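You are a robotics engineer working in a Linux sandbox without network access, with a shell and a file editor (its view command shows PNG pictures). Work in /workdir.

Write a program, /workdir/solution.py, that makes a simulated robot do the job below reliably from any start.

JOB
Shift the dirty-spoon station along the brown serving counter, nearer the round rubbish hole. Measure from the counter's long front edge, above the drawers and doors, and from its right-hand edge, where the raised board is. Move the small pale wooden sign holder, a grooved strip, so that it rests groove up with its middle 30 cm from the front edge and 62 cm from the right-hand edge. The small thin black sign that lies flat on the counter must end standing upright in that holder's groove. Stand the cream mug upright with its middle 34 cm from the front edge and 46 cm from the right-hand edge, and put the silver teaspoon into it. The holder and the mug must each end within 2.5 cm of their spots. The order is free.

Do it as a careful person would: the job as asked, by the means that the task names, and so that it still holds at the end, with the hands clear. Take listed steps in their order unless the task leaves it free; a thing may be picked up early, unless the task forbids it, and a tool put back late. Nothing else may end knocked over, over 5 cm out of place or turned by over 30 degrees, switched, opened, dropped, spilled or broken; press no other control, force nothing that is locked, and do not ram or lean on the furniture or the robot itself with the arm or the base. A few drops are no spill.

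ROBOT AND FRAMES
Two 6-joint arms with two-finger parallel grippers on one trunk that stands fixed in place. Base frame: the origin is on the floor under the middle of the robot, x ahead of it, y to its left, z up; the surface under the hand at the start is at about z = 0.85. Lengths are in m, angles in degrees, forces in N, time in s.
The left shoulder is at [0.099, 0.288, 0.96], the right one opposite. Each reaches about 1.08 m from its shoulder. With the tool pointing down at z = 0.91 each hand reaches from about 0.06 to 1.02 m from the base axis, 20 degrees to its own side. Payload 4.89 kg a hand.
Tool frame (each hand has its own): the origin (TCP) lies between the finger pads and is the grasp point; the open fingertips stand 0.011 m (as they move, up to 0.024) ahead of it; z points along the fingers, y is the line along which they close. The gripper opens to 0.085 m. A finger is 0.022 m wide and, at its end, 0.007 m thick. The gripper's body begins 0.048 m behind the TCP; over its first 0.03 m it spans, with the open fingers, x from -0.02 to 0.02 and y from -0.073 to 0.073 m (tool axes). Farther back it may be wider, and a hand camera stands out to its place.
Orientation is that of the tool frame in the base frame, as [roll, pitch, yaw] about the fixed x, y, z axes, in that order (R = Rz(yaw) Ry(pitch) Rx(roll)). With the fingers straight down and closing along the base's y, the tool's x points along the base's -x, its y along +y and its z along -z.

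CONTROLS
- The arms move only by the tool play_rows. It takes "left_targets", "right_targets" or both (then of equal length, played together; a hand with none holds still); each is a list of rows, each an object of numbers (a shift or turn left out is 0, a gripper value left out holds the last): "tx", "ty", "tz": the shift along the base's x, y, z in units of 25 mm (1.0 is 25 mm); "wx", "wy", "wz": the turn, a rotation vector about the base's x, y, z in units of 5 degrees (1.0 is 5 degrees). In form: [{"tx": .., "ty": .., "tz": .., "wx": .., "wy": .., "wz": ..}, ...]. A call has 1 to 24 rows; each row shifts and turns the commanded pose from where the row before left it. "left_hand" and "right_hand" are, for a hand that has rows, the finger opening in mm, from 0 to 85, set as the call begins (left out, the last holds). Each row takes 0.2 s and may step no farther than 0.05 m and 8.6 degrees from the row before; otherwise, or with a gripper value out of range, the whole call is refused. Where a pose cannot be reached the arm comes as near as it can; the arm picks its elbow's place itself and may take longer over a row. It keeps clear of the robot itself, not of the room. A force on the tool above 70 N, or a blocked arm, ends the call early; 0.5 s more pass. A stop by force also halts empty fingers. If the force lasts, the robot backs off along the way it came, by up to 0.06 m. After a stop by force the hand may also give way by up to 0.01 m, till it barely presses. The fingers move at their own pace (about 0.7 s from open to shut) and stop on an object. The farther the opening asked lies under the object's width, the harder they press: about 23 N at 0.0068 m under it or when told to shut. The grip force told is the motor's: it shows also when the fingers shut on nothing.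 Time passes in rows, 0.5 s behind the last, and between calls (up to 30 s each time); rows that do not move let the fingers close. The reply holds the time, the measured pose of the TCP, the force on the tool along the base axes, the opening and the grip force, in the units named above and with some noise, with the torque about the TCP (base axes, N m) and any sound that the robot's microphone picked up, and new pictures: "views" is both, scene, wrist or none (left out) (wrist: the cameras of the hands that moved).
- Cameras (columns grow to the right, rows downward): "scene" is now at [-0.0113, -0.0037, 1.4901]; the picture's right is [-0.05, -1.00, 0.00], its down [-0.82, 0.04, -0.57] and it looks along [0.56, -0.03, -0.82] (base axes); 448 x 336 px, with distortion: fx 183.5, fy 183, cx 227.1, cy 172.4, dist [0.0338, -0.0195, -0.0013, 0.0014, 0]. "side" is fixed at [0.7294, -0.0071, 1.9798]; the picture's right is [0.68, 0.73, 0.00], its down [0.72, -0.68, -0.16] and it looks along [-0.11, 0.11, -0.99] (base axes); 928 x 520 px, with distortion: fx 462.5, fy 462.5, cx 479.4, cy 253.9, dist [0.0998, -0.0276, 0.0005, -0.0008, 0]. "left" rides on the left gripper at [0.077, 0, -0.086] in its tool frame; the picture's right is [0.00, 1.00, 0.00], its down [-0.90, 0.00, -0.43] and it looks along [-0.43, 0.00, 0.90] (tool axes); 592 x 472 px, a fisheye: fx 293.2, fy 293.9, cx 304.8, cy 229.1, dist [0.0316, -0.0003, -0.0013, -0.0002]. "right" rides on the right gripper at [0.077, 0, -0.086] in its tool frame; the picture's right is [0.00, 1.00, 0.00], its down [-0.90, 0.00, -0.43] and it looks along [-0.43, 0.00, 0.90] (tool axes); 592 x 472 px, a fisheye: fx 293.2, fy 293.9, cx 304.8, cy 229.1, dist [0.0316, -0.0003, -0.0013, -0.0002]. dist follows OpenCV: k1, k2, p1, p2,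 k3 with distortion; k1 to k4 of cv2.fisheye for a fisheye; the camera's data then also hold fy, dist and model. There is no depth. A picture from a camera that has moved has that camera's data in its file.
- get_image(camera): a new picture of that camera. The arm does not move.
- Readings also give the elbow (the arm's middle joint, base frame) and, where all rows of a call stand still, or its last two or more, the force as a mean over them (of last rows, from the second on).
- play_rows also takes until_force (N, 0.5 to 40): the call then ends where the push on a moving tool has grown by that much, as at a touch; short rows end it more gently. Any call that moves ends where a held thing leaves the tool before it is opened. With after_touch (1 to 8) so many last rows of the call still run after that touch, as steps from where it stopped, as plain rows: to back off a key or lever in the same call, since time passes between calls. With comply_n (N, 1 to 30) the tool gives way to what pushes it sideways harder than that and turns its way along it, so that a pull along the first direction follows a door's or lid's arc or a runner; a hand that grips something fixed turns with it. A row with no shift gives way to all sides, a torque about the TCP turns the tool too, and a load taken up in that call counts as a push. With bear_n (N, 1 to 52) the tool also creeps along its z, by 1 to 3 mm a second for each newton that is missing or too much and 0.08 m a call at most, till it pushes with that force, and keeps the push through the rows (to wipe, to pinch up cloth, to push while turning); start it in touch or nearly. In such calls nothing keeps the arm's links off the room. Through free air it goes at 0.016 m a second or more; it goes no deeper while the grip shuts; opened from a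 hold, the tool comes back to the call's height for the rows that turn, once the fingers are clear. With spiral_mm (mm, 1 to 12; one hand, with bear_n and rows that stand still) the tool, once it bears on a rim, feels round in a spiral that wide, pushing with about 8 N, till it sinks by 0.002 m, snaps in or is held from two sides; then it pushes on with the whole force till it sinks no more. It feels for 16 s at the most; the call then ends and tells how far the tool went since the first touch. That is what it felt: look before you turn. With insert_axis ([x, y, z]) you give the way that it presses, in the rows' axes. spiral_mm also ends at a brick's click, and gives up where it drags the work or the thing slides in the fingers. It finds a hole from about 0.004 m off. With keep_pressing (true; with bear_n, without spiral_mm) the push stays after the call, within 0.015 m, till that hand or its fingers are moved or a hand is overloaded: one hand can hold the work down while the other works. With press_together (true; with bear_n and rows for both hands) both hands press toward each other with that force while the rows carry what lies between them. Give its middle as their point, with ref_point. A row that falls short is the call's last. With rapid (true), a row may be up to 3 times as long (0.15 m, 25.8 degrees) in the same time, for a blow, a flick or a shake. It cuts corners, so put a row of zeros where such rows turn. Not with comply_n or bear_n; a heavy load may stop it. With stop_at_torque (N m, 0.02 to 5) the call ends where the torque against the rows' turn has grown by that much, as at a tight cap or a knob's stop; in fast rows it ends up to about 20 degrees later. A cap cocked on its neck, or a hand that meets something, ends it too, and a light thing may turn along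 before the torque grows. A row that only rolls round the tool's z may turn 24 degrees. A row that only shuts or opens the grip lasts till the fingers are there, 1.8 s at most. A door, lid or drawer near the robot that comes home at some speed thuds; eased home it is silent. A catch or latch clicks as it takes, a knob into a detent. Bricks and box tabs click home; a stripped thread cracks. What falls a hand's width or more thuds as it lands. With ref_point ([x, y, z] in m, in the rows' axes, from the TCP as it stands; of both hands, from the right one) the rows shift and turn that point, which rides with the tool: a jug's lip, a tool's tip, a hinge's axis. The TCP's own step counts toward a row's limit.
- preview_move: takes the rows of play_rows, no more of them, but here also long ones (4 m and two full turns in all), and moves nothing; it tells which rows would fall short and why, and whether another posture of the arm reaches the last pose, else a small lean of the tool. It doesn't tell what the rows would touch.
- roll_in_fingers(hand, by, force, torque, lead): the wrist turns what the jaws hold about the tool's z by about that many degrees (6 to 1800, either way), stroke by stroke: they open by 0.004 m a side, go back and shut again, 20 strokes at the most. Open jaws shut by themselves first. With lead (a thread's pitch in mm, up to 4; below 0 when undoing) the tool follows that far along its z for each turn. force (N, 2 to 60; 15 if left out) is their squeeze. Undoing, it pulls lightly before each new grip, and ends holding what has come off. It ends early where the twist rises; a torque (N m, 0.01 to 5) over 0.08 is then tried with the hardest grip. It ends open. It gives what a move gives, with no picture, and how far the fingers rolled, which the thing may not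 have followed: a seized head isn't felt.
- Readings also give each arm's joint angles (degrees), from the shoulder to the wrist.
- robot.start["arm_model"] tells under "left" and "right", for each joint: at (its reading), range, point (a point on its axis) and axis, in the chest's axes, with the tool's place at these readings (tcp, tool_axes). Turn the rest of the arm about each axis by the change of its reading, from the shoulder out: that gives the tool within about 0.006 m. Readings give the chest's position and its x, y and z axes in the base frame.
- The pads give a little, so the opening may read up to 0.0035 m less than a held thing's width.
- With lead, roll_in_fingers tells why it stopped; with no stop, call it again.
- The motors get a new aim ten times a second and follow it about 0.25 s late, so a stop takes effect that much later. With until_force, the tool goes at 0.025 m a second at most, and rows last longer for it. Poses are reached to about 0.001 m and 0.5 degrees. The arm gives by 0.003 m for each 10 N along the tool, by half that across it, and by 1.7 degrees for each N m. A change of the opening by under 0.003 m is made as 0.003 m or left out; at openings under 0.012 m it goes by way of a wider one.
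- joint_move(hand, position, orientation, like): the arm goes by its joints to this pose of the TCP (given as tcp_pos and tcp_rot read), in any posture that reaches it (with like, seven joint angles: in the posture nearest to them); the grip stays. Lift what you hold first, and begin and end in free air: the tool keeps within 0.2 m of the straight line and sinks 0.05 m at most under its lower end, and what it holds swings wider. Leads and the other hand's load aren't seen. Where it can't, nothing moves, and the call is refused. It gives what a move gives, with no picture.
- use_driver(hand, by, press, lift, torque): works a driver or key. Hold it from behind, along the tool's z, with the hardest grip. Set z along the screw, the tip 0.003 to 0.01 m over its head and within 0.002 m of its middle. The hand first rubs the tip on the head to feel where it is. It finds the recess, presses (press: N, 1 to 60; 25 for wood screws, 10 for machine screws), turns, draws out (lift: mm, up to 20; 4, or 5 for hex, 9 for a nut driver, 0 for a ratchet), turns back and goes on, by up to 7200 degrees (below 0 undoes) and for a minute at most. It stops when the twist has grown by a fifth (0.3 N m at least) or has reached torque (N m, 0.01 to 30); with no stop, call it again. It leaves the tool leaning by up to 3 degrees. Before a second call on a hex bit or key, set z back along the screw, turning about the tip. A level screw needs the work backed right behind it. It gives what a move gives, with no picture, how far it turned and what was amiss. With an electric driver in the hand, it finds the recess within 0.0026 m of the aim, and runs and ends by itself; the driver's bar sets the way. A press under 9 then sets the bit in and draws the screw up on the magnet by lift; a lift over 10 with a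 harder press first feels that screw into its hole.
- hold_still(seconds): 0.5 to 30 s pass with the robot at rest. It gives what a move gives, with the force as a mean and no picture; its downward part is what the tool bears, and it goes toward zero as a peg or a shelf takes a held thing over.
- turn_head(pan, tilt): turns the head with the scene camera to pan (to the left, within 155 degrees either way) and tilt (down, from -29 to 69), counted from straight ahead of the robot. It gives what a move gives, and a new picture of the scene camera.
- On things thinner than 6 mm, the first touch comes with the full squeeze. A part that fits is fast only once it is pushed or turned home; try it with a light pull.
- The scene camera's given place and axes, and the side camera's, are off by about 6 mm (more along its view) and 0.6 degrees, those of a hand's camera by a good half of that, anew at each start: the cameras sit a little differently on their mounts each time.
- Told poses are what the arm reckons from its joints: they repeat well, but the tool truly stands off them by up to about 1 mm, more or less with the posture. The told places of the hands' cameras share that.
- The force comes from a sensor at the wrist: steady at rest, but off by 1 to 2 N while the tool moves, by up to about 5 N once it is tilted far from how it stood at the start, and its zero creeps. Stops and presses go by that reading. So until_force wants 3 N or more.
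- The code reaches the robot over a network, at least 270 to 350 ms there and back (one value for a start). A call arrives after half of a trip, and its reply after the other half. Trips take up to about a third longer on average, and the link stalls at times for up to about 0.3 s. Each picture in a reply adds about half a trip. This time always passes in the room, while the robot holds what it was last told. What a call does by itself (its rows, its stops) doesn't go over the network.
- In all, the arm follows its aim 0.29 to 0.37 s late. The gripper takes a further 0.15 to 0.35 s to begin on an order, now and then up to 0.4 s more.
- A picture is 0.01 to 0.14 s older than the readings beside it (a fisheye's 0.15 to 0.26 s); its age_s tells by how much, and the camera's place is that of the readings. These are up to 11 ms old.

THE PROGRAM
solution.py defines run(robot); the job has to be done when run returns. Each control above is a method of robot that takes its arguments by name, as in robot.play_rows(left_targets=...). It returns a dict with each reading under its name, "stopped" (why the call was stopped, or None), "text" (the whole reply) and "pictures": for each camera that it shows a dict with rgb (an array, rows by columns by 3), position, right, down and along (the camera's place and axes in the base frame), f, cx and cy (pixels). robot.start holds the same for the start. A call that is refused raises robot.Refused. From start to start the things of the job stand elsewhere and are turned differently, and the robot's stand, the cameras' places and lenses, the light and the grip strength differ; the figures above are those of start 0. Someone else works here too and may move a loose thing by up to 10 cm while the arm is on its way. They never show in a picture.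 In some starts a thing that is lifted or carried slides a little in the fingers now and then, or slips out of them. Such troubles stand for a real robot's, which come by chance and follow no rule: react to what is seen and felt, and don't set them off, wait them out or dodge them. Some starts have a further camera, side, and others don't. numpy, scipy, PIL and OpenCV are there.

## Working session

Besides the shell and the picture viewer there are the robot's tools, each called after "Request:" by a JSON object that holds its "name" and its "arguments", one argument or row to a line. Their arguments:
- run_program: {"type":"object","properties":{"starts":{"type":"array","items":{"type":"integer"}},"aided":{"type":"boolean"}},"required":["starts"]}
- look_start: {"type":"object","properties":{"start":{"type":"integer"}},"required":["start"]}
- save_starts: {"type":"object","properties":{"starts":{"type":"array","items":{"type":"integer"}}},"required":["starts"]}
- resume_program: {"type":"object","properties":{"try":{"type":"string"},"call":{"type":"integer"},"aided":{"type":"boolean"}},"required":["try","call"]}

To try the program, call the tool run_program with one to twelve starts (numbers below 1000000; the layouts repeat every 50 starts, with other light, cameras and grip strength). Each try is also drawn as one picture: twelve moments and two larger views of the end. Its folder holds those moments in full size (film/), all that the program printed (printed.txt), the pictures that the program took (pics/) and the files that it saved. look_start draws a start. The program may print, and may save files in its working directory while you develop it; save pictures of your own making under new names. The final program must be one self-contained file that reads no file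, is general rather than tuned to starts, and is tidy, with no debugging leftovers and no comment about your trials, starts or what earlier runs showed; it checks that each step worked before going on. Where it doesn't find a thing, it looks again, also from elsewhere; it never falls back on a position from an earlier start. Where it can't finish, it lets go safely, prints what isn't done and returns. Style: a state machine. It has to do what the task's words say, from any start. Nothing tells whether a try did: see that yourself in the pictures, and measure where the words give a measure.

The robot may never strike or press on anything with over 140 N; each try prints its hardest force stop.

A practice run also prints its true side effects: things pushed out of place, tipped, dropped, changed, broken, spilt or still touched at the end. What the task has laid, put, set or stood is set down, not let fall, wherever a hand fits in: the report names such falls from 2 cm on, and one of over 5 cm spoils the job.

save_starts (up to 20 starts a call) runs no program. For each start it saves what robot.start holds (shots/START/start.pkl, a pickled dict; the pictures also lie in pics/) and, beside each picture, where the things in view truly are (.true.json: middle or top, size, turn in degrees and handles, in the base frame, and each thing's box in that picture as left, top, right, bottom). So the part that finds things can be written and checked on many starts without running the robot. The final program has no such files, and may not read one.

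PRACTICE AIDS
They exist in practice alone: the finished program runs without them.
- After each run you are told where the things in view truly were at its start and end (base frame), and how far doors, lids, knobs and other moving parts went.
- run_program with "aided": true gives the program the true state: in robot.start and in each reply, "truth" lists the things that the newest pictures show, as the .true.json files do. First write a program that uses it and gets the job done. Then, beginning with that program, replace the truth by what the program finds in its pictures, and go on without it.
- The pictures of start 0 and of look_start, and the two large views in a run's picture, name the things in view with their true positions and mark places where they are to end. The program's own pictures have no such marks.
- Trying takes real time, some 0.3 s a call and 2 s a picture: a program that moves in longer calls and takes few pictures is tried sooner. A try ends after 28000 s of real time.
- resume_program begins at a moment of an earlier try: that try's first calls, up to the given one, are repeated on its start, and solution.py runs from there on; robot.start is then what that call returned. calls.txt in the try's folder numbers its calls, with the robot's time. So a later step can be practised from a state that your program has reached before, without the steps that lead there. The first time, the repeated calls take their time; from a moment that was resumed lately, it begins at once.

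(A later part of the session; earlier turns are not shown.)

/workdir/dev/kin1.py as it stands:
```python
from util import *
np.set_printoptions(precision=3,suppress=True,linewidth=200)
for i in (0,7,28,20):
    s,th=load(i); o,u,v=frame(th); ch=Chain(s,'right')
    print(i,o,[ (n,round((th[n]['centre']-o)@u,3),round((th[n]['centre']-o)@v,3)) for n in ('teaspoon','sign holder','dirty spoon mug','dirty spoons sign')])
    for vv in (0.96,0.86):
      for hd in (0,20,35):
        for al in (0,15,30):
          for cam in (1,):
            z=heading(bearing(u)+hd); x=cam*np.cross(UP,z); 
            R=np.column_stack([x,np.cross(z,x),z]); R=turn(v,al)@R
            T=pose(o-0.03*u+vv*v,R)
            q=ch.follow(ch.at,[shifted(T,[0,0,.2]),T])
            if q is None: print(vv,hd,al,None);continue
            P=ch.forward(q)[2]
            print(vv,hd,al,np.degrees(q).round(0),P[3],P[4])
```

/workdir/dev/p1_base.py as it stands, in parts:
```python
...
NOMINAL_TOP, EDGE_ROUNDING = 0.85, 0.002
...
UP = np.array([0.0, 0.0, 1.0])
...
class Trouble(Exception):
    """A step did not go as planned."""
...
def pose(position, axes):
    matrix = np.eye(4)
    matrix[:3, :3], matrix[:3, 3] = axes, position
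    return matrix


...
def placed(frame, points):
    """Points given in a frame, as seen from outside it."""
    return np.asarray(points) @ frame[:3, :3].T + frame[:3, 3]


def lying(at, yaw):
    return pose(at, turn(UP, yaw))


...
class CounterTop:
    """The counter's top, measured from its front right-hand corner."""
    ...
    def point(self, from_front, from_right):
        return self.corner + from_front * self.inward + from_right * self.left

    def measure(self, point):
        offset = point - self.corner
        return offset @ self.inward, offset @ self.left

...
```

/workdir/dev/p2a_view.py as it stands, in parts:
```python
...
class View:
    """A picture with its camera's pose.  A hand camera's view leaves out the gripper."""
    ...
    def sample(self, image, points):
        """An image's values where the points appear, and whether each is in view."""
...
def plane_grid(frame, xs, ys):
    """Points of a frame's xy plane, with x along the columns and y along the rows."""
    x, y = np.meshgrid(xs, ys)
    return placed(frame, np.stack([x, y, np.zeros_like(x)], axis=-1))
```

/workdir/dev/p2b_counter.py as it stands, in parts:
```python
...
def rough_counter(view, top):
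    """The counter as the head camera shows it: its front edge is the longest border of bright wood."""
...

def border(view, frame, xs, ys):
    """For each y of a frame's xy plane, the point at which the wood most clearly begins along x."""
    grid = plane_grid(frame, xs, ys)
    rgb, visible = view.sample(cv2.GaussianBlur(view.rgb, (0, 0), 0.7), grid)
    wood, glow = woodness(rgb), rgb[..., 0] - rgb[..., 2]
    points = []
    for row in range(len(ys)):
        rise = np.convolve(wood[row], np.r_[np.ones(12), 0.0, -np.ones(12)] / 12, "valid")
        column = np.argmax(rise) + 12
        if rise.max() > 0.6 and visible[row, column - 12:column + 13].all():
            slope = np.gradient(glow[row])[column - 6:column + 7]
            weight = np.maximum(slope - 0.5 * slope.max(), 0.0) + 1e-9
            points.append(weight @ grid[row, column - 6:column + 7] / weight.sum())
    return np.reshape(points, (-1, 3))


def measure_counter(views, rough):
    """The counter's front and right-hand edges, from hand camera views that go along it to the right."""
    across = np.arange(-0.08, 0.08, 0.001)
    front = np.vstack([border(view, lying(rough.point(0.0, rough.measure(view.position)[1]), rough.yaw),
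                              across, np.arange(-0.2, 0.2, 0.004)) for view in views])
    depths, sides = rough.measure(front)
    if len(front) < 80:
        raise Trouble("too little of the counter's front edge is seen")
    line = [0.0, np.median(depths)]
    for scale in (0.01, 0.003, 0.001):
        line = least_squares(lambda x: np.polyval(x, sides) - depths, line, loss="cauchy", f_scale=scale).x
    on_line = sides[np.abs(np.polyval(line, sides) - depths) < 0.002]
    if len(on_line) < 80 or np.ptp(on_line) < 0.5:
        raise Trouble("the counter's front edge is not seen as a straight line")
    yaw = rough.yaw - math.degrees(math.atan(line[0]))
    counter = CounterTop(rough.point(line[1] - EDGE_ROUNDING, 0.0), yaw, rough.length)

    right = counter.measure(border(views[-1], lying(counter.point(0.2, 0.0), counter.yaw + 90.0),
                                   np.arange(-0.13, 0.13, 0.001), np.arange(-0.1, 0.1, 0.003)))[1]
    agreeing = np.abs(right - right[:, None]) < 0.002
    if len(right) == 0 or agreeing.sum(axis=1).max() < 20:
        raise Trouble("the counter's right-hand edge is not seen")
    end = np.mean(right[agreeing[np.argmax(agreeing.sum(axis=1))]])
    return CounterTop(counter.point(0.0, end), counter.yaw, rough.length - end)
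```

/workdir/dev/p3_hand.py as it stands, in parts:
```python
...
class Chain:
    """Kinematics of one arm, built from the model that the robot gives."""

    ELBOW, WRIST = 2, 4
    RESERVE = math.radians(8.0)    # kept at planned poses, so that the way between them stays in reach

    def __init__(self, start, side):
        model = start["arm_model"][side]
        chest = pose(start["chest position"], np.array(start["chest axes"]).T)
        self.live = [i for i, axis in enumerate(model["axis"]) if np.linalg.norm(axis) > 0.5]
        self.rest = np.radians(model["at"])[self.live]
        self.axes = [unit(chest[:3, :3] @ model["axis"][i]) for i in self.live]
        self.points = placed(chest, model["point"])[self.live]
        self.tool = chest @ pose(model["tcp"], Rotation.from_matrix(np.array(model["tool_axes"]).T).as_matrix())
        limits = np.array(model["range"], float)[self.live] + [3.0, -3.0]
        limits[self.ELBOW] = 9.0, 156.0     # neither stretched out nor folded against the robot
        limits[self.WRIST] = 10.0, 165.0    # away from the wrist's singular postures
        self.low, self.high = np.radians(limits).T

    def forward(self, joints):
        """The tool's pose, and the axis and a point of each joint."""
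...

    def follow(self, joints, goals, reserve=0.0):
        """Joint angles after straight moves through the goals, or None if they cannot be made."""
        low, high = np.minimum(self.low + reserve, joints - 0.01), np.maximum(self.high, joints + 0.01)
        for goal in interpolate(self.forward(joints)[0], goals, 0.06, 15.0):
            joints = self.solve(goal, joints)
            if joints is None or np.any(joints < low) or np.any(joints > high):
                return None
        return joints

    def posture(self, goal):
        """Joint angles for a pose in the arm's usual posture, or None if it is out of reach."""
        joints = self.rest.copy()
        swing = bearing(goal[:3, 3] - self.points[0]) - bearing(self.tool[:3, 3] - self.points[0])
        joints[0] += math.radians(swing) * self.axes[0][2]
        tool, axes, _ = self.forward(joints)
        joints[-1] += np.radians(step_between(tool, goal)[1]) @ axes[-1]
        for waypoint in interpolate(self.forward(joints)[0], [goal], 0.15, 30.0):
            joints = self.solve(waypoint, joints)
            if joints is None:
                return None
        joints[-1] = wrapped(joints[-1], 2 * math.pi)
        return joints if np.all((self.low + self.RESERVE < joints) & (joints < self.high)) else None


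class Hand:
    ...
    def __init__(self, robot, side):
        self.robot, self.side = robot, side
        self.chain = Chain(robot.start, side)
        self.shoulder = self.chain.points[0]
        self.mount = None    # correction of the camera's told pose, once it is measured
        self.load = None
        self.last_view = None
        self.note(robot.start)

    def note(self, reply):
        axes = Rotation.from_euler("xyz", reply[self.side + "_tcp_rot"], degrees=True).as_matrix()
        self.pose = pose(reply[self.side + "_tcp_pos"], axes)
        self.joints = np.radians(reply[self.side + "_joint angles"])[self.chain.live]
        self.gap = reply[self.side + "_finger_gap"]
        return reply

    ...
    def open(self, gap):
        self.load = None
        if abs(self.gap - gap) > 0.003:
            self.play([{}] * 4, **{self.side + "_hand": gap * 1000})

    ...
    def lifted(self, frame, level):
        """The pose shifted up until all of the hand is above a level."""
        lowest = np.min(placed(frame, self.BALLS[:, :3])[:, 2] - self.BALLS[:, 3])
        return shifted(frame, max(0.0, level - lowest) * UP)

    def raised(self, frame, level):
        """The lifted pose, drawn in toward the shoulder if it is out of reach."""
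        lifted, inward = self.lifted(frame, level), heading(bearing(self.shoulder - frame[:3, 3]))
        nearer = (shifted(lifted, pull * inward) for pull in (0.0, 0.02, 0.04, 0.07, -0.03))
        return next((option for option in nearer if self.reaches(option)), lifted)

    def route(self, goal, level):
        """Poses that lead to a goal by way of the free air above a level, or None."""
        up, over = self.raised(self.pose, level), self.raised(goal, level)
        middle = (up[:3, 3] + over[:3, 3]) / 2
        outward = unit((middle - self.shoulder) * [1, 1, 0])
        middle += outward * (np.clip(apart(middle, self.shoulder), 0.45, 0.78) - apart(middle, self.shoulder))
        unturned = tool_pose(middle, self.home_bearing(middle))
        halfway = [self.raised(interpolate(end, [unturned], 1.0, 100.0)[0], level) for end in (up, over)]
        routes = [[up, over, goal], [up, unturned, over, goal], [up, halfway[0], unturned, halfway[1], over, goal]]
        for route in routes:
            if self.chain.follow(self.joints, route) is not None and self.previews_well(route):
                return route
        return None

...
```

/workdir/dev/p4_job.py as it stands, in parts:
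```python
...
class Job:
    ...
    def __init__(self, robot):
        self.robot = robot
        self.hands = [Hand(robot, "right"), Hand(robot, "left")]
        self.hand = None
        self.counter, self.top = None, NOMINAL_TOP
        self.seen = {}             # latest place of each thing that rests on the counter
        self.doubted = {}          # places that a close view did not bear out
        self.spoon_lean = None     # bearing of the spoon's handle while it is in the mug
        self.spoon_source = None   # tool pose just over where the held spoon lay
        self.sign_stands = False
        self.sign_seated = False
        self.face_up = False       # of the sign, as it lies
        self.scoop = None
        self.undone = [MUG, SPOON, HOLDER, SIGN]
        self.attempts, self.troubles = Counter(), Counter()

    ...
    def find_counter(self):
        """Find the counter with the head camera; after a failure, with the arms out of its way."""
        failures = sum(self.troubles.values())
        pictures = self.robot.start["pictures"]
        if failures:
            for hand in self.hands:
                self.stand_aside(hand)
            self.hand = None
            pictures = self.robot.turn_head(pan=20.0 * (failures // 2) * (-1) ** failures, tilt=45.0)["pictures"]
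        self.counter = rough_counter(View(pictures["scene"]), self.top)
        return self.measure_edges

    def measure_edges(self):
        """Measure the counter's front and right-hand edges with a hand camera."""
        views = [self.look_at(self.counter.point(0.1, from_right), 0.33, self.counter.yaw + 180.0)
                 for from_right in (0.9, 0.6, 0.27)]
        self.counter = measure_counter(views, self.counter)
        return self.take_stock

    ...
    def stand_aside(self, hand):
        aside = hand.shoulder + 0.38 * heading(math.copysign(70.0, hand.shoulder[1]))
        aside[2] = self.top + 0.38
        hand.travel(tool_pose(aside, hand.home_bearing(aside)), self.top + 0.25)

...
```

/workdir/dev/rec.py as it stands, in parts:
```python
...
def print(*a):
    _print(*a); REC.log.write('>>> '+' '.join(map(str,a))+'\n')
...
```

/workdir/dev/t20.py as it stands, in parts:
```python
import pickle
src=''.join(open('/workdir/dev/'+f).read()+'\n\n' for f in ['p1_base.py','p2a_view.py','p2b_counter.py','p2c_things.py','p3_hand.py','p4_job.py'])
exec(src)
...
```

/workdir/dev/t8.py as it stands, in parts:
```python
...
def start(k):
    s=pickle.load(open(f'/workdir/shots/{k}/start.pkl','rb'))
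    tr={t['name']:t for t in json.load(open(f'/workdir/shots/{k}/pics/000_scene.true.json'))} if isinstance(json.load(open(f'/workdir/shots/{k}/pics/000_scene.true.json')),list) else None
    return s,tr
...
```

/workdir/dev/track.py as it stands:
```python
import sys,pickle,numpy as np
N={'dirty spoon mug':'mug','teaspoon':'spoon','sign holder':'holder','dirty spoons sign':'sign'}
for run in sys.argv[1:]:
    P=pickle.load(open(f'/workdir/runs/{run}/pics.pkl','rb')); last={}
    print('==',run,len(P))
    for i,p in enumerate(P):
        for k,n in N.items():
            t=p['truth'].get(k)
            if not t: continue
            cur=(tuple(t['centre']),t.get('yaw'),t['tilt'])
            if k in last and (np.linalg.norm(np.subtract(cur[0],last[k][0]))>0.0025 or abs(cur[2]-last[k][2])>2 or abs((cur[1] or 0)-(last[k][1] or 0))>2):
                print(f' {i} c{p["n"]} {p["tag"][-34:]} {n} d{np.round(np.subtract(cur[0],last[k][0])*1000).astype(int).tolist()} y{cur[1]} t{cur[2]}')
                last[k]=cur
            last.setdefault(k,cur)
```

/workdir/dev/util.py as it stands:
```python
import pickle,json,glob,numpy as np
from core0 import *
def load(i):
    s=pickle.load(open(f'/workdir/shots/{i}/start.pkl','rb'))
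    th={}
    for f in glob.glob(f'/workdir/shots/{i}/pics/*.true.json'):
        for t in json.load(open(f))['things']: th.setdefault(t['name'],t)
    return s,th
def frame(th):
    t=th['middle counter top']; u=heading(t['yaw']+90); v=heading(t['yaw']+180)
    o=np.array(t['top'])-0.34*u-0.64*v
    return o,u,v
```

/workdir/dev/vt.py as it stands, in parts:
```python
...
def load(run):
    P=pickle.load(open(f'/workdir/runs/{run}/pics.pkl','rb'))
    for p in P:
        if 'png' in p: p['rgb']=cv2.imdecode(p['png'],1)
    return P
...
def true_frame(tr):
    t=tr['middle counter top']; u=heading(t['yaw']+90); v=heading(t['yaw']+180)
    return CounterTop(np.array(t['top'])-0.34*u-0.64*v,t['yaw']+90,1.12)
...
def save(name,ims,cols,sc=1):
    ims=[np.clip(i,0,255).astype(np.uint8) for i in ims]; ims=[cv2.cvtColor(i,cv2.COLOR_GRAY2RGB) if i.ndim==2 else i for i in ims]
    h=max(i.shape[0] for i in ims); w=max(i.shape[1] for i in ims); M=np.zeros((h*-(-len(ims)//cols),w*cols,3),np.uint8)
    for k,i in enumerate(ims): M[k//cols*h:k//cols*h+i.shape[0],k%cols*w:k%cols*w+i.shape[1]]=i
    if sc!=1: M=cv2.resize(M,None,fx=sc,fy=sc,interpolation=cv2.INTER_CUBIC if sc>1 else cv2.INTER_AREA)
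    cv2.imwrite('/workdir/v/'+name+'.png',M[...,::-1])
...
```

```bash
cd /workdir/dev; cat > t26.py <<'E'
from vt import *
def startviews(k):
    s=pickle.load(open(f'/workdir/shots/{k}/start.pkl','rb'))
    V=[View(s['pictures']['scene'])]
    for c in('left','right'):
        V.append(View(s['pictures'][c],None,pose(s[c+'_tcp_pos'],Rotation.from_euler('xyz',s[c+'_tcp_rot'],degrees=True).as_matrix()),s[c+'_finger_gap']))
    return V,true_frame({t['name']:t for t in json.load(open(f'/workdir/shots/{k}/pics/000_scene.true.json'))['things']}),s
def cands(views,top=0.85,d0=0.1):
    cues = [np.log(np.maximum(view.rgb[..., 0] - view.rgb[..., 2], 0.0) + 25.0) for view in views]
    depths, sides = np.arange(d0, 0.9, 0.005), np.arange(-1.3, 1.3, 0.01)
    out=[]
    for yaw in np.arange(-100.0, 100.0, 1.0):
        frame = lying(top * UP, yaw); grid=plane_grid(frame, depths, sides); rises=[]
        for view,cue in zip(views,cues):
            image, visible = view.sample(cue, grid)
            rises.append((image[:, 6:] - image[:, :-6]) * (visible[:, 6:] & visible[:, :-6]))
        total = np.cumsum(np.tanh(2.0 * (np.max(rises,axis=0) - 0.25)), axis=0)
        runs = total - np.minimum.accumulate(total, axis=0)
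        last, column = np.unravel_index(np.argmax(runs), runs.shape)
        first=np.argmin(total[:last + 1, column])
        out.append((runs[last,column],CounterTop(placed(frame, [depths[column + 3], sides[first], 0.0]), yaw, sides[last] - sides[first])))
    out.sort(key=lambda o:-o[0]); res=[]
    for o in out:
        if all(abs(o[1].yaw-r[1].yaw)>10 for r in res): res.append(o)
    return res[:2]
if __name__=='__main__':
  for k in sorted(map(int,os.listdir('/workdir/shots'))):
    V,c,s=startviews(k); line=f'{k} stand y{c.yaw:.0f} uv{np.round(c.measure(np.zeros(3)),2)} head{s["head pan, tilt"]}'
    for vs in (V[:1],V):
        r=cands(vs); line+=f' | {r[0][0]:.0f}/{r[1][0]:.0f} dy{r[0][1].yaw-c.yaw:.0f} {np.round(c.measure(r[0][1].corner),2)} L{r[0][1].length:.2f}'
    print(line,flush=True)
E
time python3 t26.py
```

```text
0 stand y45 uv[-0.26  1.19] head[-2.8, 55.6] | 88/67 dy0 [ 0.   -0.01] L1.16 | 112/80 dy-1 [-0.01 -0.  ] L1.16
1 stand y45 uv[-0.21  1.19] head[10.8, 41.4] | 87/56 dy0 [-0.01  0.03] L1.13 | 108/56 dy0 [-0.01  0.03] L1.13
2 stand y45 uv[-0.21  1.24] head[0.0, 47.0] | 88/79 dy-1 [-0.02  0.02] L1.13 | 113/80 dy-1 [-0.01 -0.  ] L1.16
3 stand y45 uv[-0.21  1.24] head[-0.9, 52.1] | 90/70 dy0 [-0.   -0.05] L1.18 | 101/71 dy-1 [-0.01 -0.03] L1.18
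4 stand y45 uv[-0.21  1.24] head[9.7, 44.6] | 87/76 dy-1 [-0.01  0.04] L1.11 | 116/84 dy1 [ 0.02 -0.06] L1.19
5 stand y45 uv[-0.21  1.24] head[3.2, 45.5] | 84/73 dy-1 [-0.03  0.03] L1.12 | 118/81 dy1 [ 0.01 -0.06] L1.20
6 stand y45 uv[-0.21  1.19] head[1.9, 45.2] | 93/71 dy0 [-0.02 -0.03] L1.17 | 121/71 dy1 [ 0.01 -0.11] L1.25
7 stand y45 uv[-0.21  1.14] head[4.9, 46.7] | 89/47 dy-1 [-0.01  0.01] L1.14 | 108/47 dy-1 [-0.01  0.01] L1.14
8 stand y45 uv[-0.21  1.19] head[4.3, 45.5] | 88/78 dy0 [-0.01  0.03] L1.12 | 119/78 dy1 [ 0.02 -0.11] L1.26
9 stand y45 uv[-0.21  1.24] head[3.6, 54.2] | 88/80 dy0 [-0.   -0.02] L1.16 | 114/81 dy0 [ 0.   -0.03] L1.17
10 stand y45 uv[-0.21  1.19] head[5.6, 43.4] | 89/74 dy0 [0. 0.] L1.15 | 121/74 dy1 [ 0.03 -0.11] L1.25
11 stand y45 uv[-0.21  1.24] head[-4.6, 48.5] | 91/55 dy-1 [-0.02 -0.  ] L1.15 | 116/71 dy0 [ 0.   -0.03] L1.18
12 stand y45 uv[-0.21  1.19] head[1.6, 51.7] | 85/45 dy-1 [-0.02 -0.01] L1.15 | 98/45 dy-1 [-0.02 -0.01] L1.15
13 stand y45 uv[-0.26  1.19] head[12.2, 53.1] | 87/52 dy-1 [-0.03  0.04] L1.12 | 94/70 dy-1 [-0.02  0.03] L1.14
14 stand y45 uv[-0.21  1.24] head[12.1, 43.8] | 80/79 dy-1 [-0.03  0.03] L1.12 | 119/82 dy0 [ 0.02 -0.06] L1.22
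15 stand y45 uv[-0.21  1.14] head[8.7, 46.9] | 88/58 dy-1 [-0.01 -0.  ] L1.15 | 117/75 dy1 [ 0.02 -0.07] L1.20
16 stand y45 uv[-0.21  1.19] head[5.7, 45.2] | 84/61 dy-1 [-0.02  0.05] L1.10 | 118/69 dy0 [ 0.   -0.11] L1.26
17 stand y45 uv[-0.21  1.14] head[17.3, 48.0] | 90/73 dy0 [-0.   -0.02] L1.15 | 126/73 dy1 [ 0.02 -0.16] L1.29
18 stand y45 uv[-0.21  1.24] head[-2.9, 46.5] | 87/61 dy-1 [-0.02 -0.01] L1.16 | 118/80 dy0 [ 0.01 -0.06] L1.22
19 stand y45 uv[-0.21  1.14] head[9.0, 47.5] | 94/79 dy0 [ 0.01 -0.06] L1.19 | 125/80 dy0 [ 0.01 -0.16] L1.30
20 stand y0 uv[-0.46  0.74] head[-5.2, 33.2] | 83/54 dy0 [-0.01 -0.02] L1.14 | 112/56 dy0 [ 0.   -0.03] L1.17
21 stand y45 uv[-0.26  1.14] head[3.3, 42.3] | 92/56 dy-1 [-0.03 -0.02] L1.16 | 126/80 dy0 [ 0.01 -0.16] L1.31
22 stand y45 uv[-0.21  1.19] head[20.9, 43.6] | 86/79 dy-1 [-0.02 -0.  ] L1.14 | 117/79 dy1 [ 0.02 -0.11] L1.24
23 stand y45 uv[-0.21  1.19] head[-4.1, 46.6] | 86/54 dy-1 [-0.01  0.02] L1.14 | 124/81 dy1 [ 0.03 -0.11] L1.26
24 stand y45 uv[-0.21  1.14] head[-0.7, 44.3] | 89/61 dy-1 [-0.01 -0.01] L1.16 | 122/66 dy1 [ 0.01 -0.16] L1.28
25 stand y45 uv[-0.21  1.19] head[20.2, 45.9] | 89/56 dy-1 [-0.02 -0.  ] L1.14 | 109/61 dy-1 [-0.01 -0.01] L1.16
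26 stand y45 uv[-0.21  1.19] head[8.2, 44.5] | 93/46 dy0 [-0.  0.] L1.15 | 96/53 dy1 [ 0.01 -0.01] L1.14
27 stand y45 uv[-0.21  1.24] head[3.1, 53.2] | 83/55 dy0 [-0.01  0.01] L1.14 | 97/56 dy0 [-0.01  0.02] L1.12
28 stand y45 uv[-0.26  1.24] head[-3.7, 42.3] | 91/51 dy0 [-0.01 -0.03] L1.16 | 116/77 dy-1 [-0.01 -0.03] L1.19
29 stand y45 uv[-0.21  1.24] head[15.2, 47.0] | 90/77 dy0 [-0.02 -0.02] L1.16 | 117/79 dy-1 [-0.01 -0.04] L1.20
57 stand y45 uv[-0.21  1.14] head[0.0, 44.2] | 93/30 dy0 [-0.01 -0.02] L1.17 | 98/39 dy-1 [-0.02  0.01] L1.15
70 stand y0 uv[-0.46  0.74] head[8.0, 40.6] | 70/43 dy0 [-0.01  0.14] L0.97 | 107/51 dy0 [-0.    0.01] L1.11
106 stand y45 uv[-0.21  1.19] head[-1.3, 44.0] | 94/51 dy0 [-0.01 -0.03] L1.17 | 121/57 dy1 [ 0.02 -0.11] L1.25
128 stand y45 uv[-0.26  1.24] head[14.2, 42.7] | 85/74 dy-1 [-0.02  0.01] L1.14 | 113/77 dy-1 [-0.01 -0.01] L1.17
156 stand y45 uv[-0.21  1.19] head[-2.4, 49.4] | 88/52 dy0 [-0.01 -0.01] L1.15 | 123/79 dy1 [ 0.03 -0.11] L1.25
157 stand y45 uv[-0.21  1.14] head[14.1, 57.5] | 88/33 dy0 [-0.   -0.03] L1.17 | 109/33 dy0 [-0.01 -0.02] L1.16
170 stand y0 uv[-0.46  0.74] head[9.0, 38.2] | 72/43 dy1 [-0.01  0.13] L0.99 | 112/59 dy-1 [-0.01  0.  ] L1.15
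178 stand y45 uv[-0.26  1.24] head[6.1, 52.4] | 91/53 dy0 [-0.01 -0.04] L1.17 | 97/61 dy0 [-0.01 -0.04] L1.17
220 stand y0 uv[-0.46  0.74] head[5.1, 30.8] | 81/54 dy0 [-0.    0.09] L1.04 | 109/59 dy0 [-0.   -0.02] L1.16
270 stand y0 uv[-0.46  0.74] head[-7.0, 50.5] | 73/56 dy0 [-0.01 -0.01] L1.14 | 108/57 dy-1 [-0.01 -0.02] L1.16
320 stand y0 uv[-0.46  0.74] head[1.3, 33.9] | 79/52 dy1 [-0.    0.07] L1.04 | 110/60 dy0 [-0.01 -0.01] L1.14
370 stand y0 uv[-0.46  0.74] head[7.8, 42.6] | 75/39 dy-1 [-0.03  0.09] L1.05 | 109/58 dy-1 [-0.01 -0.01] L1.17
real	0m58.740s
user	0m58.632s
sys	0m0.228s
```

```bash
cd /workdir/dev; cat > t27.py <<'E'
from t26 import *
ims=[]
for k in(17,6,170):
    V,c,s=startviews(k)
    for v in V:
        g=plane_grid(lying(c.corner,c.yaw+90),np.arange(1.3,-0.4,-0.004),np.arange(-0.45,0.25,0.004))
        im,ok=v.sample(v.rgb,g); im=(im*(0.3+0.7*ok[...,None])).astype(np.uint8).copy()
        cv2.circle(im,(325,112),3,(0,255,0),1); ims.append(im)
save('d',ims,3,1)
E
python3 t27.py
```

```text
(no output)
```

View /workdir/v/d.png

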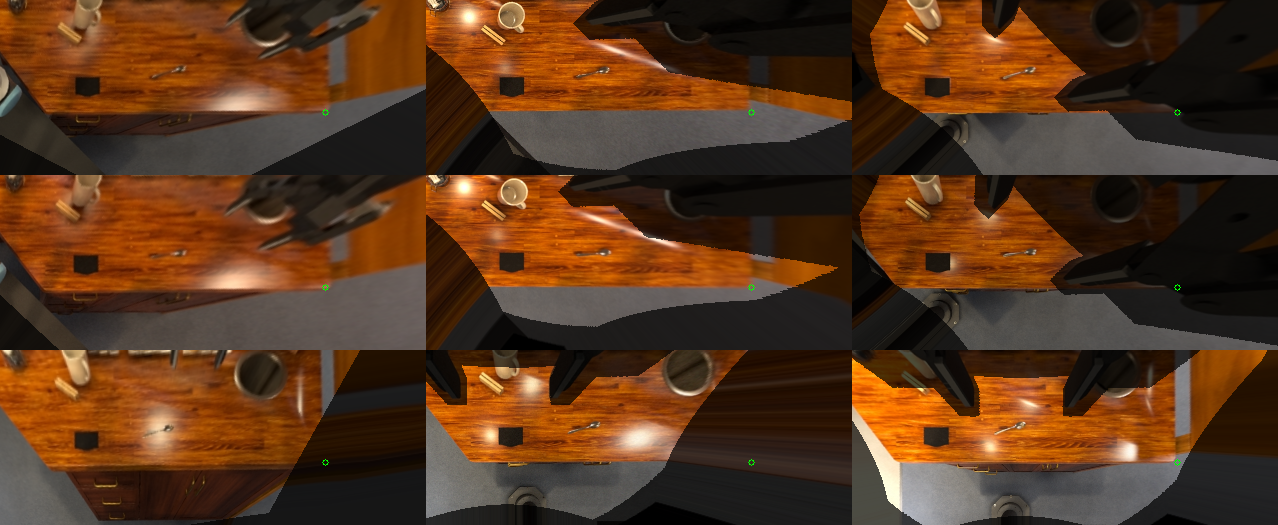

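```bash
cd /workdir/dev; python3 - <<'E'
s=open('p2b_counter.py').read()
old=s[:s.index("def border(")]
new='''def rough_counter(views, top):
    """The counter as views from afar show it: its front edge is the longest border of bright wood."""
    cues = [np.log(np.maximum(view.rgb[..., 0] - view.rgb[..., 2], 0.0) + 25.0) for view in views]
    depths, sides = np.arange(0.1, 0.9, 0.005), np.arange(-1.3, 1.3, 0.01)
    best, counter = 0.0, None
    for yaw in np.arange(-100.0, 100.0, 1.0):
        frame = lying(top * UP, yaw)
        grid, rise = plane_grid(frame, depths, sides), 0.0
        for view, cue in zip(views, cues):
            image, visible = view.sample(cue, grid)
            visible &= np.linalg.norm(grid - view.position, axis=-1) < 2.5 * (view.position[2] - top)
            rise = np.maximum(rise, (image[:, 6:] - image[:, :-6]) * (visible[:, 6:] & visible[:, :-6]))
        total = np.cumsum(np.tanh(2.0 * (rise - 0.25)), axis=0)
        runs = total - np.minimum.accumulate(total, axis=0)
        last, column = np.unravel_index(np.argmax(runs), runs.shape)
        if runs[last, column] > best:
            best, first = runs[last, column], np.argmin(total[:last + 1, column])
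            counter = CounterTop(placed(frame, [depths[column + 3], sides[first], 0.0]), yaw, sides[last] - sides[first])
    if counter is None or counter.length < 0.9:
        raise Trouble("the pictures do not show the counter's front edge")
    return counter


'''
s=s.replace(old,new).replace("np.arange(-0.13, 0.13, 0.001), np.arange(-0.1, 0.1, 0.003)","np.arange(-0.17, 0.17, 0.001), np.arange(-0.1, 0.1, 0.003)")
open('p2b_counter.py','w').write(s)

s=open('p3_hand.py').read()
s=s.replace('''        self.last_view = None
        self.note(robot.start)
''','''        self.note(robot.start)
        self.last_view = View(robot.start["pictures"][side], None, self.pose, self.gap)
''')
old=s[s.index("        up, over = self.raised(self.pose, level), self.raised(goal, level)"):s.index("        for route in routes:")]
new='''        up, over = self.raised(self.pose, level), self.raised(goal, level)
        routes = [[up, over, goal]]
        first, last = self.chain.follow(self.joints, [up]), self.chain.posture(over)
        if first is not None and last is not None:
            by_joints = [self.chain.forward(joints)[0] for joints in np.linspace(first, last, 9)[1:-1]]
            routes.append([up, *(self.lifted(frame, level) for frame in by_joints), over, goal])
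'''
s=s.replace(old,new)
s=s.replace('''    RESERVE = math.radians(8.0)    # kept at planned poses, so that the way between them stays in reach
''','''    RESERVE = np.radians([8.0, 3.0])    # from the low and high limits, so that the way to a planned pose is in reach
''')
s=s.replace('''    def follow(self, joints, goals, reserve=0.0):''','''    def follow(self, joints, goals, reserve=(0.0, 0.0)):''')
s=s.replace('''np.minimum(self.low + reserve, joints - 0.01), np.maximum(self.high, joints + 0.01)''','''np.minimum(self.low + reserve[0], joints - 0.01), np.maximum(self.high - reserve[1], joints + 0.01)''')
s=s.replace('''np.all((self.low + self.RESERVE < joints) & (joints < self.high))''','''np.all((self.low + self.RESERVE[0] < joints) & (joints < self.high - self.RESERVE[1]))''')
s=s.replace("limits[self.ELBOW] = 9.0, 156.0 ","limits[self.ELBOW] = 9.0, 157.0 ")
open('p3_hand.py','w').write(s)

s=open('p4_job.py').read()
old=s[s.index('        """Find the counter with the head camera'):s.index("        return self.measure_edges")]
new='''        """Find the counter in the first pictures; after a failure, also with the head turned and the arms aside."""
        failures = sum(self.troubles.values())
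        if failures:
            for hand in self.hands:
                self.stand_aside(hand)
            self.hand = None
            reply = self.robot.turn_head(pan=20.0 * (failures // 2) * (-1) ** failures, tilt=45.0)
            self.overviews.append(View(reply["pictures"]["scene"]))
        self.counter = rough_counter(self.overviews, self.top)
'''
s=s.replace(old,new)
s=s.replace('''        self.counter, self.top = None, NOMINAL_TOP
''','''        self.overviews = [View(robot.start["pictures"]["scene"]), *(hand.last_view for hand in self.hands)]
        self.counter, self.top = None, NOMINAL_TOP
''')
s=s.replace('''        self.counter = measure_counter(views, self.counter)
''','''        self.overviews += views
        self.counter = measure_counter(views, self.counter)
''')
open('p4_job.py','w').write(s)
E
cat > t28.py <<'E'
from t26 import *
for k in sorted(map(int,os.listdir('/workdir/shots'))):
    V,c,s=startviews(k); r=rough_counter(V,0.85)
    print(f'{k}:dy{r.yaw-c.yaw:.0f},{c.measure(r.corner)[0]:.2f},{c.measure(r.corner)[1]:.2f},L{r.length:.2f},end{c.measure(r.point(0,r.length))[1]:.2f}',end='  ',flush=True)
E
time python3 t28.py; grep -n "elbow\|156\|fold" kin1.py exp*.py | head; grep -h "PREVIEW" ../runs/*/log.txt | cut -c1-260 | sort | uniq | head
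```

```text
0:dy-1,-0.01,-0.00,L1.16,end1.16  1:dy0,-0.01,0.03,L1.13,end1.16  2:dy-1,-0.02,0.01,L1.14,end1.15  3:dy-1,-0.01,-0.03,L1.18,end1.15  4:dy0,0.01,-0.00,L1.15,end1.15  5:dy1,0.01,-0.06,L1.20,end1.14  6:dy0,-0.01,-0.04,L1.19,end1.15  7:dy-1,-0.01,0.01,L1.14,end1.15  8:dy0,0.01,0.02,L1.14,end1.16  9:dy0,0.00,-0.03,L1.17,end1.14  10:dy1,0.02,-0.03,L1.17,end1.14  11:dy-1,-0.02,-0.00,L1.15,end1.15  12:dy-1,-0.02,-0.01,L1.15,end1.14  13:dy-1,-0.02,0.03,L1.14,end1.17  14:dy1,0.02,-0.06,L1.21,end1.15  15:dy-1,-0.00,-0.01,L1.16,end1.15  16:dy0,-0.00,0.03,L1.12,end1.15  17:dy1,0.03,-0.09,L1.22,end1.13  18:dy-1,-0.01,-0.03,L1.19,end1.16  19:dy0,0.01,-0.07,L1.21,end1.14  20:dy0,0.00,-0.03,L1.17,end1.14  21:dy-1,-0.01,-0.04,L1.20,end1.16  22:dy-1,-0.01,-0.02,L1.18,end1.16  23:dy2,0.03,-0.09,L1.23,end1.14  24:dy0,0.01,-0.03,L1.17,end1.14  25:dy-1,-0.01,-0.01,L1.16,end1.15  26:dy1,0.01,-0.01,L1.14,end1.13  27:dy0,-0.01,0.02,L1.12,end1.14  28:dy-1,-0.01,-0.02,L1.17,end1.15  29:dy-1,-0.01,-0.01,L1.17,end1.16  57:dy-1,-0.02,0.01,L1.15,end1.16  70:dy0,-0.00,0.01,L1.11,end1.12  106:dy0,0.00,-0.04,L1.19,end1.15  128:dy-1,-0.01,-0.00,L1.15,end1.15  156:dy-1,-0.01,-0.01,L1.17,end1.16  157:dy0,-0.01,-0.02,L1.16,end1.14  170:dy-1,-0.01,0.00,L1.15,end1.15  178:dy0,-0.01,-0.04,L1.17,end1.13  220:dy0,-0.00,-0.02,L1.16,end1.14  270:dy-1,-0.01,-0.02,L1.16,end1.14  320:dy0,-0.01,-0.01,L1.14,end1.13  370:dy-1,-0.01,-0.01,L1.17,end1.16  118 take_spoon.locate.look_at.travel PREVIEW right hand would fall short: row 2, 3 (row 2: the arm would meet the other arm; short by 0.042 m and 3.0 degrees; no clear posture reaches the last pose from here; it does with the tool turned by [21.
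119 take_spoon.locate.look_at.travel PREVIEW right hand would fall short: row 3, 4 (row 3: the arm would meet the other arm; short by 0.042 m and 14.0 degrees; no clear posture reaches the last pose from here; it does with the tool turned by [21
120 take_spoon.locate.look_at.travel PREVIEW right hand would fall short: row 5, 6 (row 5: the arm would meet the other arm; short by 0.042 m and 14.0 degrees; no clear posture reaches the last pose from here; it does with the tool turned by [21
140 take_spoon.locate.look_at.travel PREVIEW right hand would fall short: row 2, 3 (row 2: the arm would meet the other arm; short by 0.014 m and 1.0 degrees; no clear posture reaches the last pose from here; it does with the tool turned by [13.
141 take_spoon.locate.look_at.travel PREVIEW right hand would fall short: row 3, 4 (row 3: the arm would meet the other arm; short by 0.014 m and 3.0 degrees; no clear posture reaches the last pose from here; it does with the tool turned by [13.
142 take_spoon.locate.look_at.travel PREVIEW right hand would fall short: row 5, 6 (row 5: the arm would meet the other arm; short by 0.014 m and 3.0 degrees; no clear posture reaches the last pose from here; it does with the tool turned by [13.
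162 take_spoon.locate.look_at.travel PREVIEW right hand would fall short: row 2, 3 (row 2: the arm would meet the other arm; short by 0.027 m and 2.0 degrees; no clear posture reaches the last pose from here; it does with the tool turned by [14.
163 take_spoon.locate.look_at.travel PREVIEW right hand would fall short: row 3, 4 (row 3: the arm would meet the other arm; short by 0.027 m and 2.0 degrees; no clear posture reaches the last pose from here; it does with the tool turned by [14.
164 take_spoon.locate.look_at.travel PREVIEW right hand would fall short: row 5, 6 (row 5: the arm would meet the other arm; short by 0.027 m and 2.0 degrees; no clear posture reaches the last pose from here; it does with the tool turned by [14.
184 take_spoon.locate.look_at.travel PREVIEW right hand would fall short: row 2, 3 (row 2: the arm would meet the other arm; short by 0.042 m and 3.0 degrees; no clear posture reaches the last pose from here; it does with the tool turned by [21.
real	1m1.573s
user	1m1.512s
sys	0m0.208s
```

```bash
cd /workdir/dev; python3 track.py 013_start178 013_start157 013_start104 | cut -c1-140; for r in ../runs/013*; do grep -o "q\[[^]]*\]" $r/log.txt | awk -F, '{if($4+0>m)m=$4+0}END{printf "%d ",m}'; done
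```

```text
== 013_start178 47
 16 c51 check_mug.locate.look_over.look_at mug d[356, -372, 0] y19.0 t0
 20 c71 check_mug.locate.look_over.look_at spoon d[14, -3, 0] y-85.0 t0
 24 c89 put_spoon.confirm spoon d[285, -2, 147] y-170.0 t36
 25 c92 put_spoon.confirm spoon d[8, 2, -81] y-171.0 t66
 26 c97 check_mug.locate.look_over.look_at spoon d[13, 5, -9] y-165.0 t61
 31 c121 ck_holder.locate.look_over.look_at holder d[289, -299, 0] y-45.0 t0
 35 c137 slide_sign sign d[-62, -63, 0] y-45.0 t90
 37 c151 stand_sign.sight_groove sign d[422, -59, 57] y-45.0 t0
 38 c155 stand_sign.sight_groove sign d[-2, 3, 0] y-45.0 t0
 39 c167 stand_sign.sight_groove sign d[-2, 1, -7] y-44.0 t1
 40 c171 stand_sign.sight_groove sign d[3, -2, 0] y-44.0 t1
 43 c208 check_mug.locate.look_over.look_at sign d[19, 25, -5] y-45.0 t1
== 013_start157 44
 16 c51 check_mug.locate.look_over.look_at mug d[345, -377, 0] y6.0 t0
 20 c69 put_spoon.confirm spoon d[242, 23, 147] y-166.0 t35
 21 c72 put_spoon.confirm spoon d[8, 1, -81] y-166.0 t65
 22 c77 check_mug.locate.look_over.look_at spoon d[9, 9, -9] y-153.0 t60
 26 c98 ck_holder.locate.look_over.look_at holder d[288, -300, 0] y-45.0 t0
 30 c114 slide_sign sign d[-63, -64, 0] y-45.0 t90
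 32 c132 ck_holder.locate.look_over.look_at sign d[271, 42, 0] y-46.0 t90
 37 c153 slide_sign sign d[-268, -43, 0] y135.0 t90
 39 c168 stand_sign.sight_groove sign d[418, -57, 65] y-45.0 t0
 41 c182 check_mug.locate.look_over.look_at sign d[24, 23, -20] y-44.0 t0
== 013_start104 49
 16 c51 check_mug.locate.look_over.look_at mug d[355, -374, 0] y15.0 t0
 20 c71 check_mug.locate.look_over.look_at spoon d[20, 5, 1] y152.0 t32
 25 c92 ake_spoon.locate.look_over.look_at spoon d[-5, -11, -1] y166.0 t0
 28 c107 put_spoon.confirm spoon d[236, 74, 147] y-170.0 t36
 29 c110 put_spoon.confirm spoon d[8, 1, -82] y-169.0 t66
 30 c115 check_mug.locate.look_over.look_at spoon d[12, 3, -8] y-169.0 t61
 34 c136 ck_holder.locate.look_over.look_at holder d[288, -298, 0] y-45.0 t0
 38 c152 slide_sign sign d[-132, 8, 0] y-45.0 t90
 40 c166 stand_sign.sight_groove sign d[491, -131, 62] y-45.0 t0
 41 c170 stand_sign.sight_groove sign d[-1, 3, -4] y-45.0 t1
 46 c212 check_mug.locate.look_over.look_at sign d[21, 21, -13] y-45.0 t1
155 155 120 120 155 156 113 154 
```

```bash
cd /workdir/dev; python3 track.py 013_start103 013_start106 013_start108 013_start109 | cut -c1-140; grep -n -B6 -A3 ">>> take_spoon\|>>> put_spoon" ../runs/013_start104/log.txt | cut -c1-200
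```

```text
== 013_start103 37
 16 c51 check_mug.locate.look_over.look_at mug d[356, -374, 0] y15.0 t0
 20 c69 put_spoon.confirm spoon d[285, 19, 147] y-170.0 t35
 21 c72 put_spoon.confirm spoon d[8, 0, -81] y-170.0 t65
 22 c77 check_mug.locate.look_over.look_at spoon d[12, 4, -9] y-166.0 t60
 26 c98 ck_holder.locate.look_over.look_at holder d[289, -299, 0] y-45.0 t0
 30 c114 slide_sign sign d[-132, 8, 0] y-45.0 t90
 32 c128 stand_sign.sight_groove sign d[494, -131, 63] y-45.0 t0
 34 c152 check_mug.locate.look_over.look_at sign d[22, 23, -18] y-45.0 t1
== 013_start106 37
 16 c51 check_mug.locate.look_over.look_at mug d[345, -376, 0] y10.0 t0
 20 c70 put_spoon.confirm spoon d[266, 31, 147] y-170.0 t36
 21 c73 put_spoon.confirm spoon d[7, 2, -80] y-171.0 t65
 22 c78 check_mug.locate.look_over.look_at spoon d[12, 1, -10] y-172.0 t60
 26 c99 ck_holder.locate.look_over.look_at holder d[287, -298, 0] y-45.0 t0
 30 c115 slide_sign sign d[-91, -35, 0] y-45.0 t90
== 013_start108 37
 16 c51 check_mug.locate.look_over.look_at mug d[345, -377, 0] y8.0 t0
 20 c69 put_spoon.confirm spoon d[256, 35, 148] y-168.0 t35
 21 c72 put_spoon.confirm spoon d[6, 2, -80] y-169.0 t65
 22 c77 check_mug.locate.look_over.look_at spoon d[13, 3, -10] y-166.0 t63
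 26 c98 ck_holder.locate.look_over.look_at holder d[287, -298, 0] y-45.0 t0
 30 c114 slide_sign sign d[-91, -36, 0] y-45.0 t90
== 013_start109 37
 16 c51 check_mug.locate.look_over.look_at mug d[354, -373, 0] y14.0 t0
 20 c69 put_spoon.confirm spoon d[249, -13, 147] y-172.0 t35
 21 c72 put_spoon.confirm spoon d[7, 0, -80] y-172.0 t65
 22 c77 check_mug.locate.look_over.look_at spoon d[13, 4, -10] y-170.0 t62
 26 c98 ck_holder.locate.look_over.look_at holder d[288, -298, 0] y-45.0 t0
 30 c114 slide_sign sign d[-134, 7, 0] y-45.0 t90
 32 c128 stand_sign.sight_groove sign d[494, -128, 64] y-45.0 t0
 34 c142 check_mug.locate.look_over.look_at sign d[21, 23, -19] y-44.0 t0
63-61 100.9 take_spoon.shift.move r n1  pos[0.7259, -0.2419, 0.8732] F[-1.0, -0.2, 0.8] gap0.0304 q[4, 34, 0, 86, 120, 90, 42] 
64-62 take_spoon.confirm get_image
65-      pic 19 right holder[0.512, 0.221, 0.859] y-82.0 t0 sign[0.418, 0.022, 0.851] y-45.0 t90 mug[0.947, -0.163, 0.894] y15.0 t0 teaspoon[0.695, -0.218, 0.855] y142.0 t0
66-63 104.5 take_spoon.take r n6 {'right_hand': 0} pos[0.7259, -0.2418, 0.8743] F[-0.6, 0.4, 0.4] gap0.0092 q[4, 34, 0, 86, 120, 90, 42] 
67-64 106.0 take_spoon.move r n3  pos[0.7257, -0.242, 0.9018] F[-0.5, -0.4, -0.1] gap0.0092 q[4, 32, 0, 84, 116, 90, 42] 
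68-66 108.5 put_spoon.carry_low.move r n10  pos[0.7595, -0.2085, 0.902] F[-1.0, -0.7, 0.3] gap0.0 q[6, 37, 0, 76, 113, 90, 22] stopped in row 5 (right hand): the held thing left the tool; the commande
69:>>> put_spoon: the spoon has left the fingers
70-67 110.2 recover.back_off.shift.move r n3  pos[0.7591, -0.2085, 0.9374] F[-0.6, -0.7, -0.1] gap0.0 q[6, 36, 0, 74, 109, 90, 22] 
71-68 111.9 recover.back_off.move r n4  pos[0.7591, -0.2088, 1.0084] F[-0.7, -0.4, 0.0] gap0.0 q[6, 33, 0, 67, 100, 90, 22] 
72-70 117.5 check_mug.locate.look_over.look_at.move r n21  pos[0.8861, -0.1171, 1.0409] F[-0.8, -0.2, 0.1] gap0.0 q[12, 51, 0, 35, 98, 90, -123] 
--
86-83 136.4 take_spoon.feel r n5 {'until_force': 4.0} pos[0.7492, -0.2311, 0.8734] F[-0.6, -0.9, 0.7] gap0.0299 q[5, 37, 0, 81, 118, 90, 35] stopped in row 4 (right hand): the force on the tool change
87-84 137.5 take_spoon.shift.move r n1  pos[0.7492, -0.231, 0.8734] F[-0.6, -0.7, 0.5] gap0.0299 q[5, 37, 0, 81, 118, 90, 35] 
88-85 take_spoon.confirm get_image
89-      pic 24 right holder[0.512, 0.221, 0.859] y-82.0 t0 sign[0.418, 0.022, 0.851] y-45.0 t90 mug[0.947, -0.163, 0.894] y15.0 t0 teaspoon[0.715, -0.213, 0.856] y152.0 t32
90-86 140.8 take_spoon.take r n6 {'right_hand': 0} pos[0.7495, -0.2309, 0.8744] F[-0.5, 0.8, 2.7] gap0.002 q[5, 37, 0, 81, 118, 90, 34] 
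91-87 142.9 take_spoon.take.open r n4 {'right_hand': 22.0} pos[0.7493, -0.2312, 0.8739] F[-0.8, -0.3, 0.2] gap0.0219 q[5, 37, 0, 81, 118, 90, 35] 
92:>>> take_spoon: the fingers shut to 2 mm, which is not the spoon
93-88 144.5 recover.back_off.shift.move r n3  pos[0.749, -0.2312, 0.909] F[-0.5, -0.4, 0.1] gap0.0219 q[5, 35, 0, 79, 114, 90, 35] 
94-89 146.5 recover.back_off.move r n5  pos[0.7491, -0.2313, 1.0082] F[-0.3, -0.3, 0.2] gap0.0219 q[5, 31, 0, 70, 101, 90, 35] 
95-91 148.4 take_spoon.locate.look_over.look_at.move r n3  pos[0.7519, -0.2269, 1.0313] F[-0.8, -0.5, -0.5] gap0.0219 q[5, 31, 0, 67, 98, 90, 28] 
```

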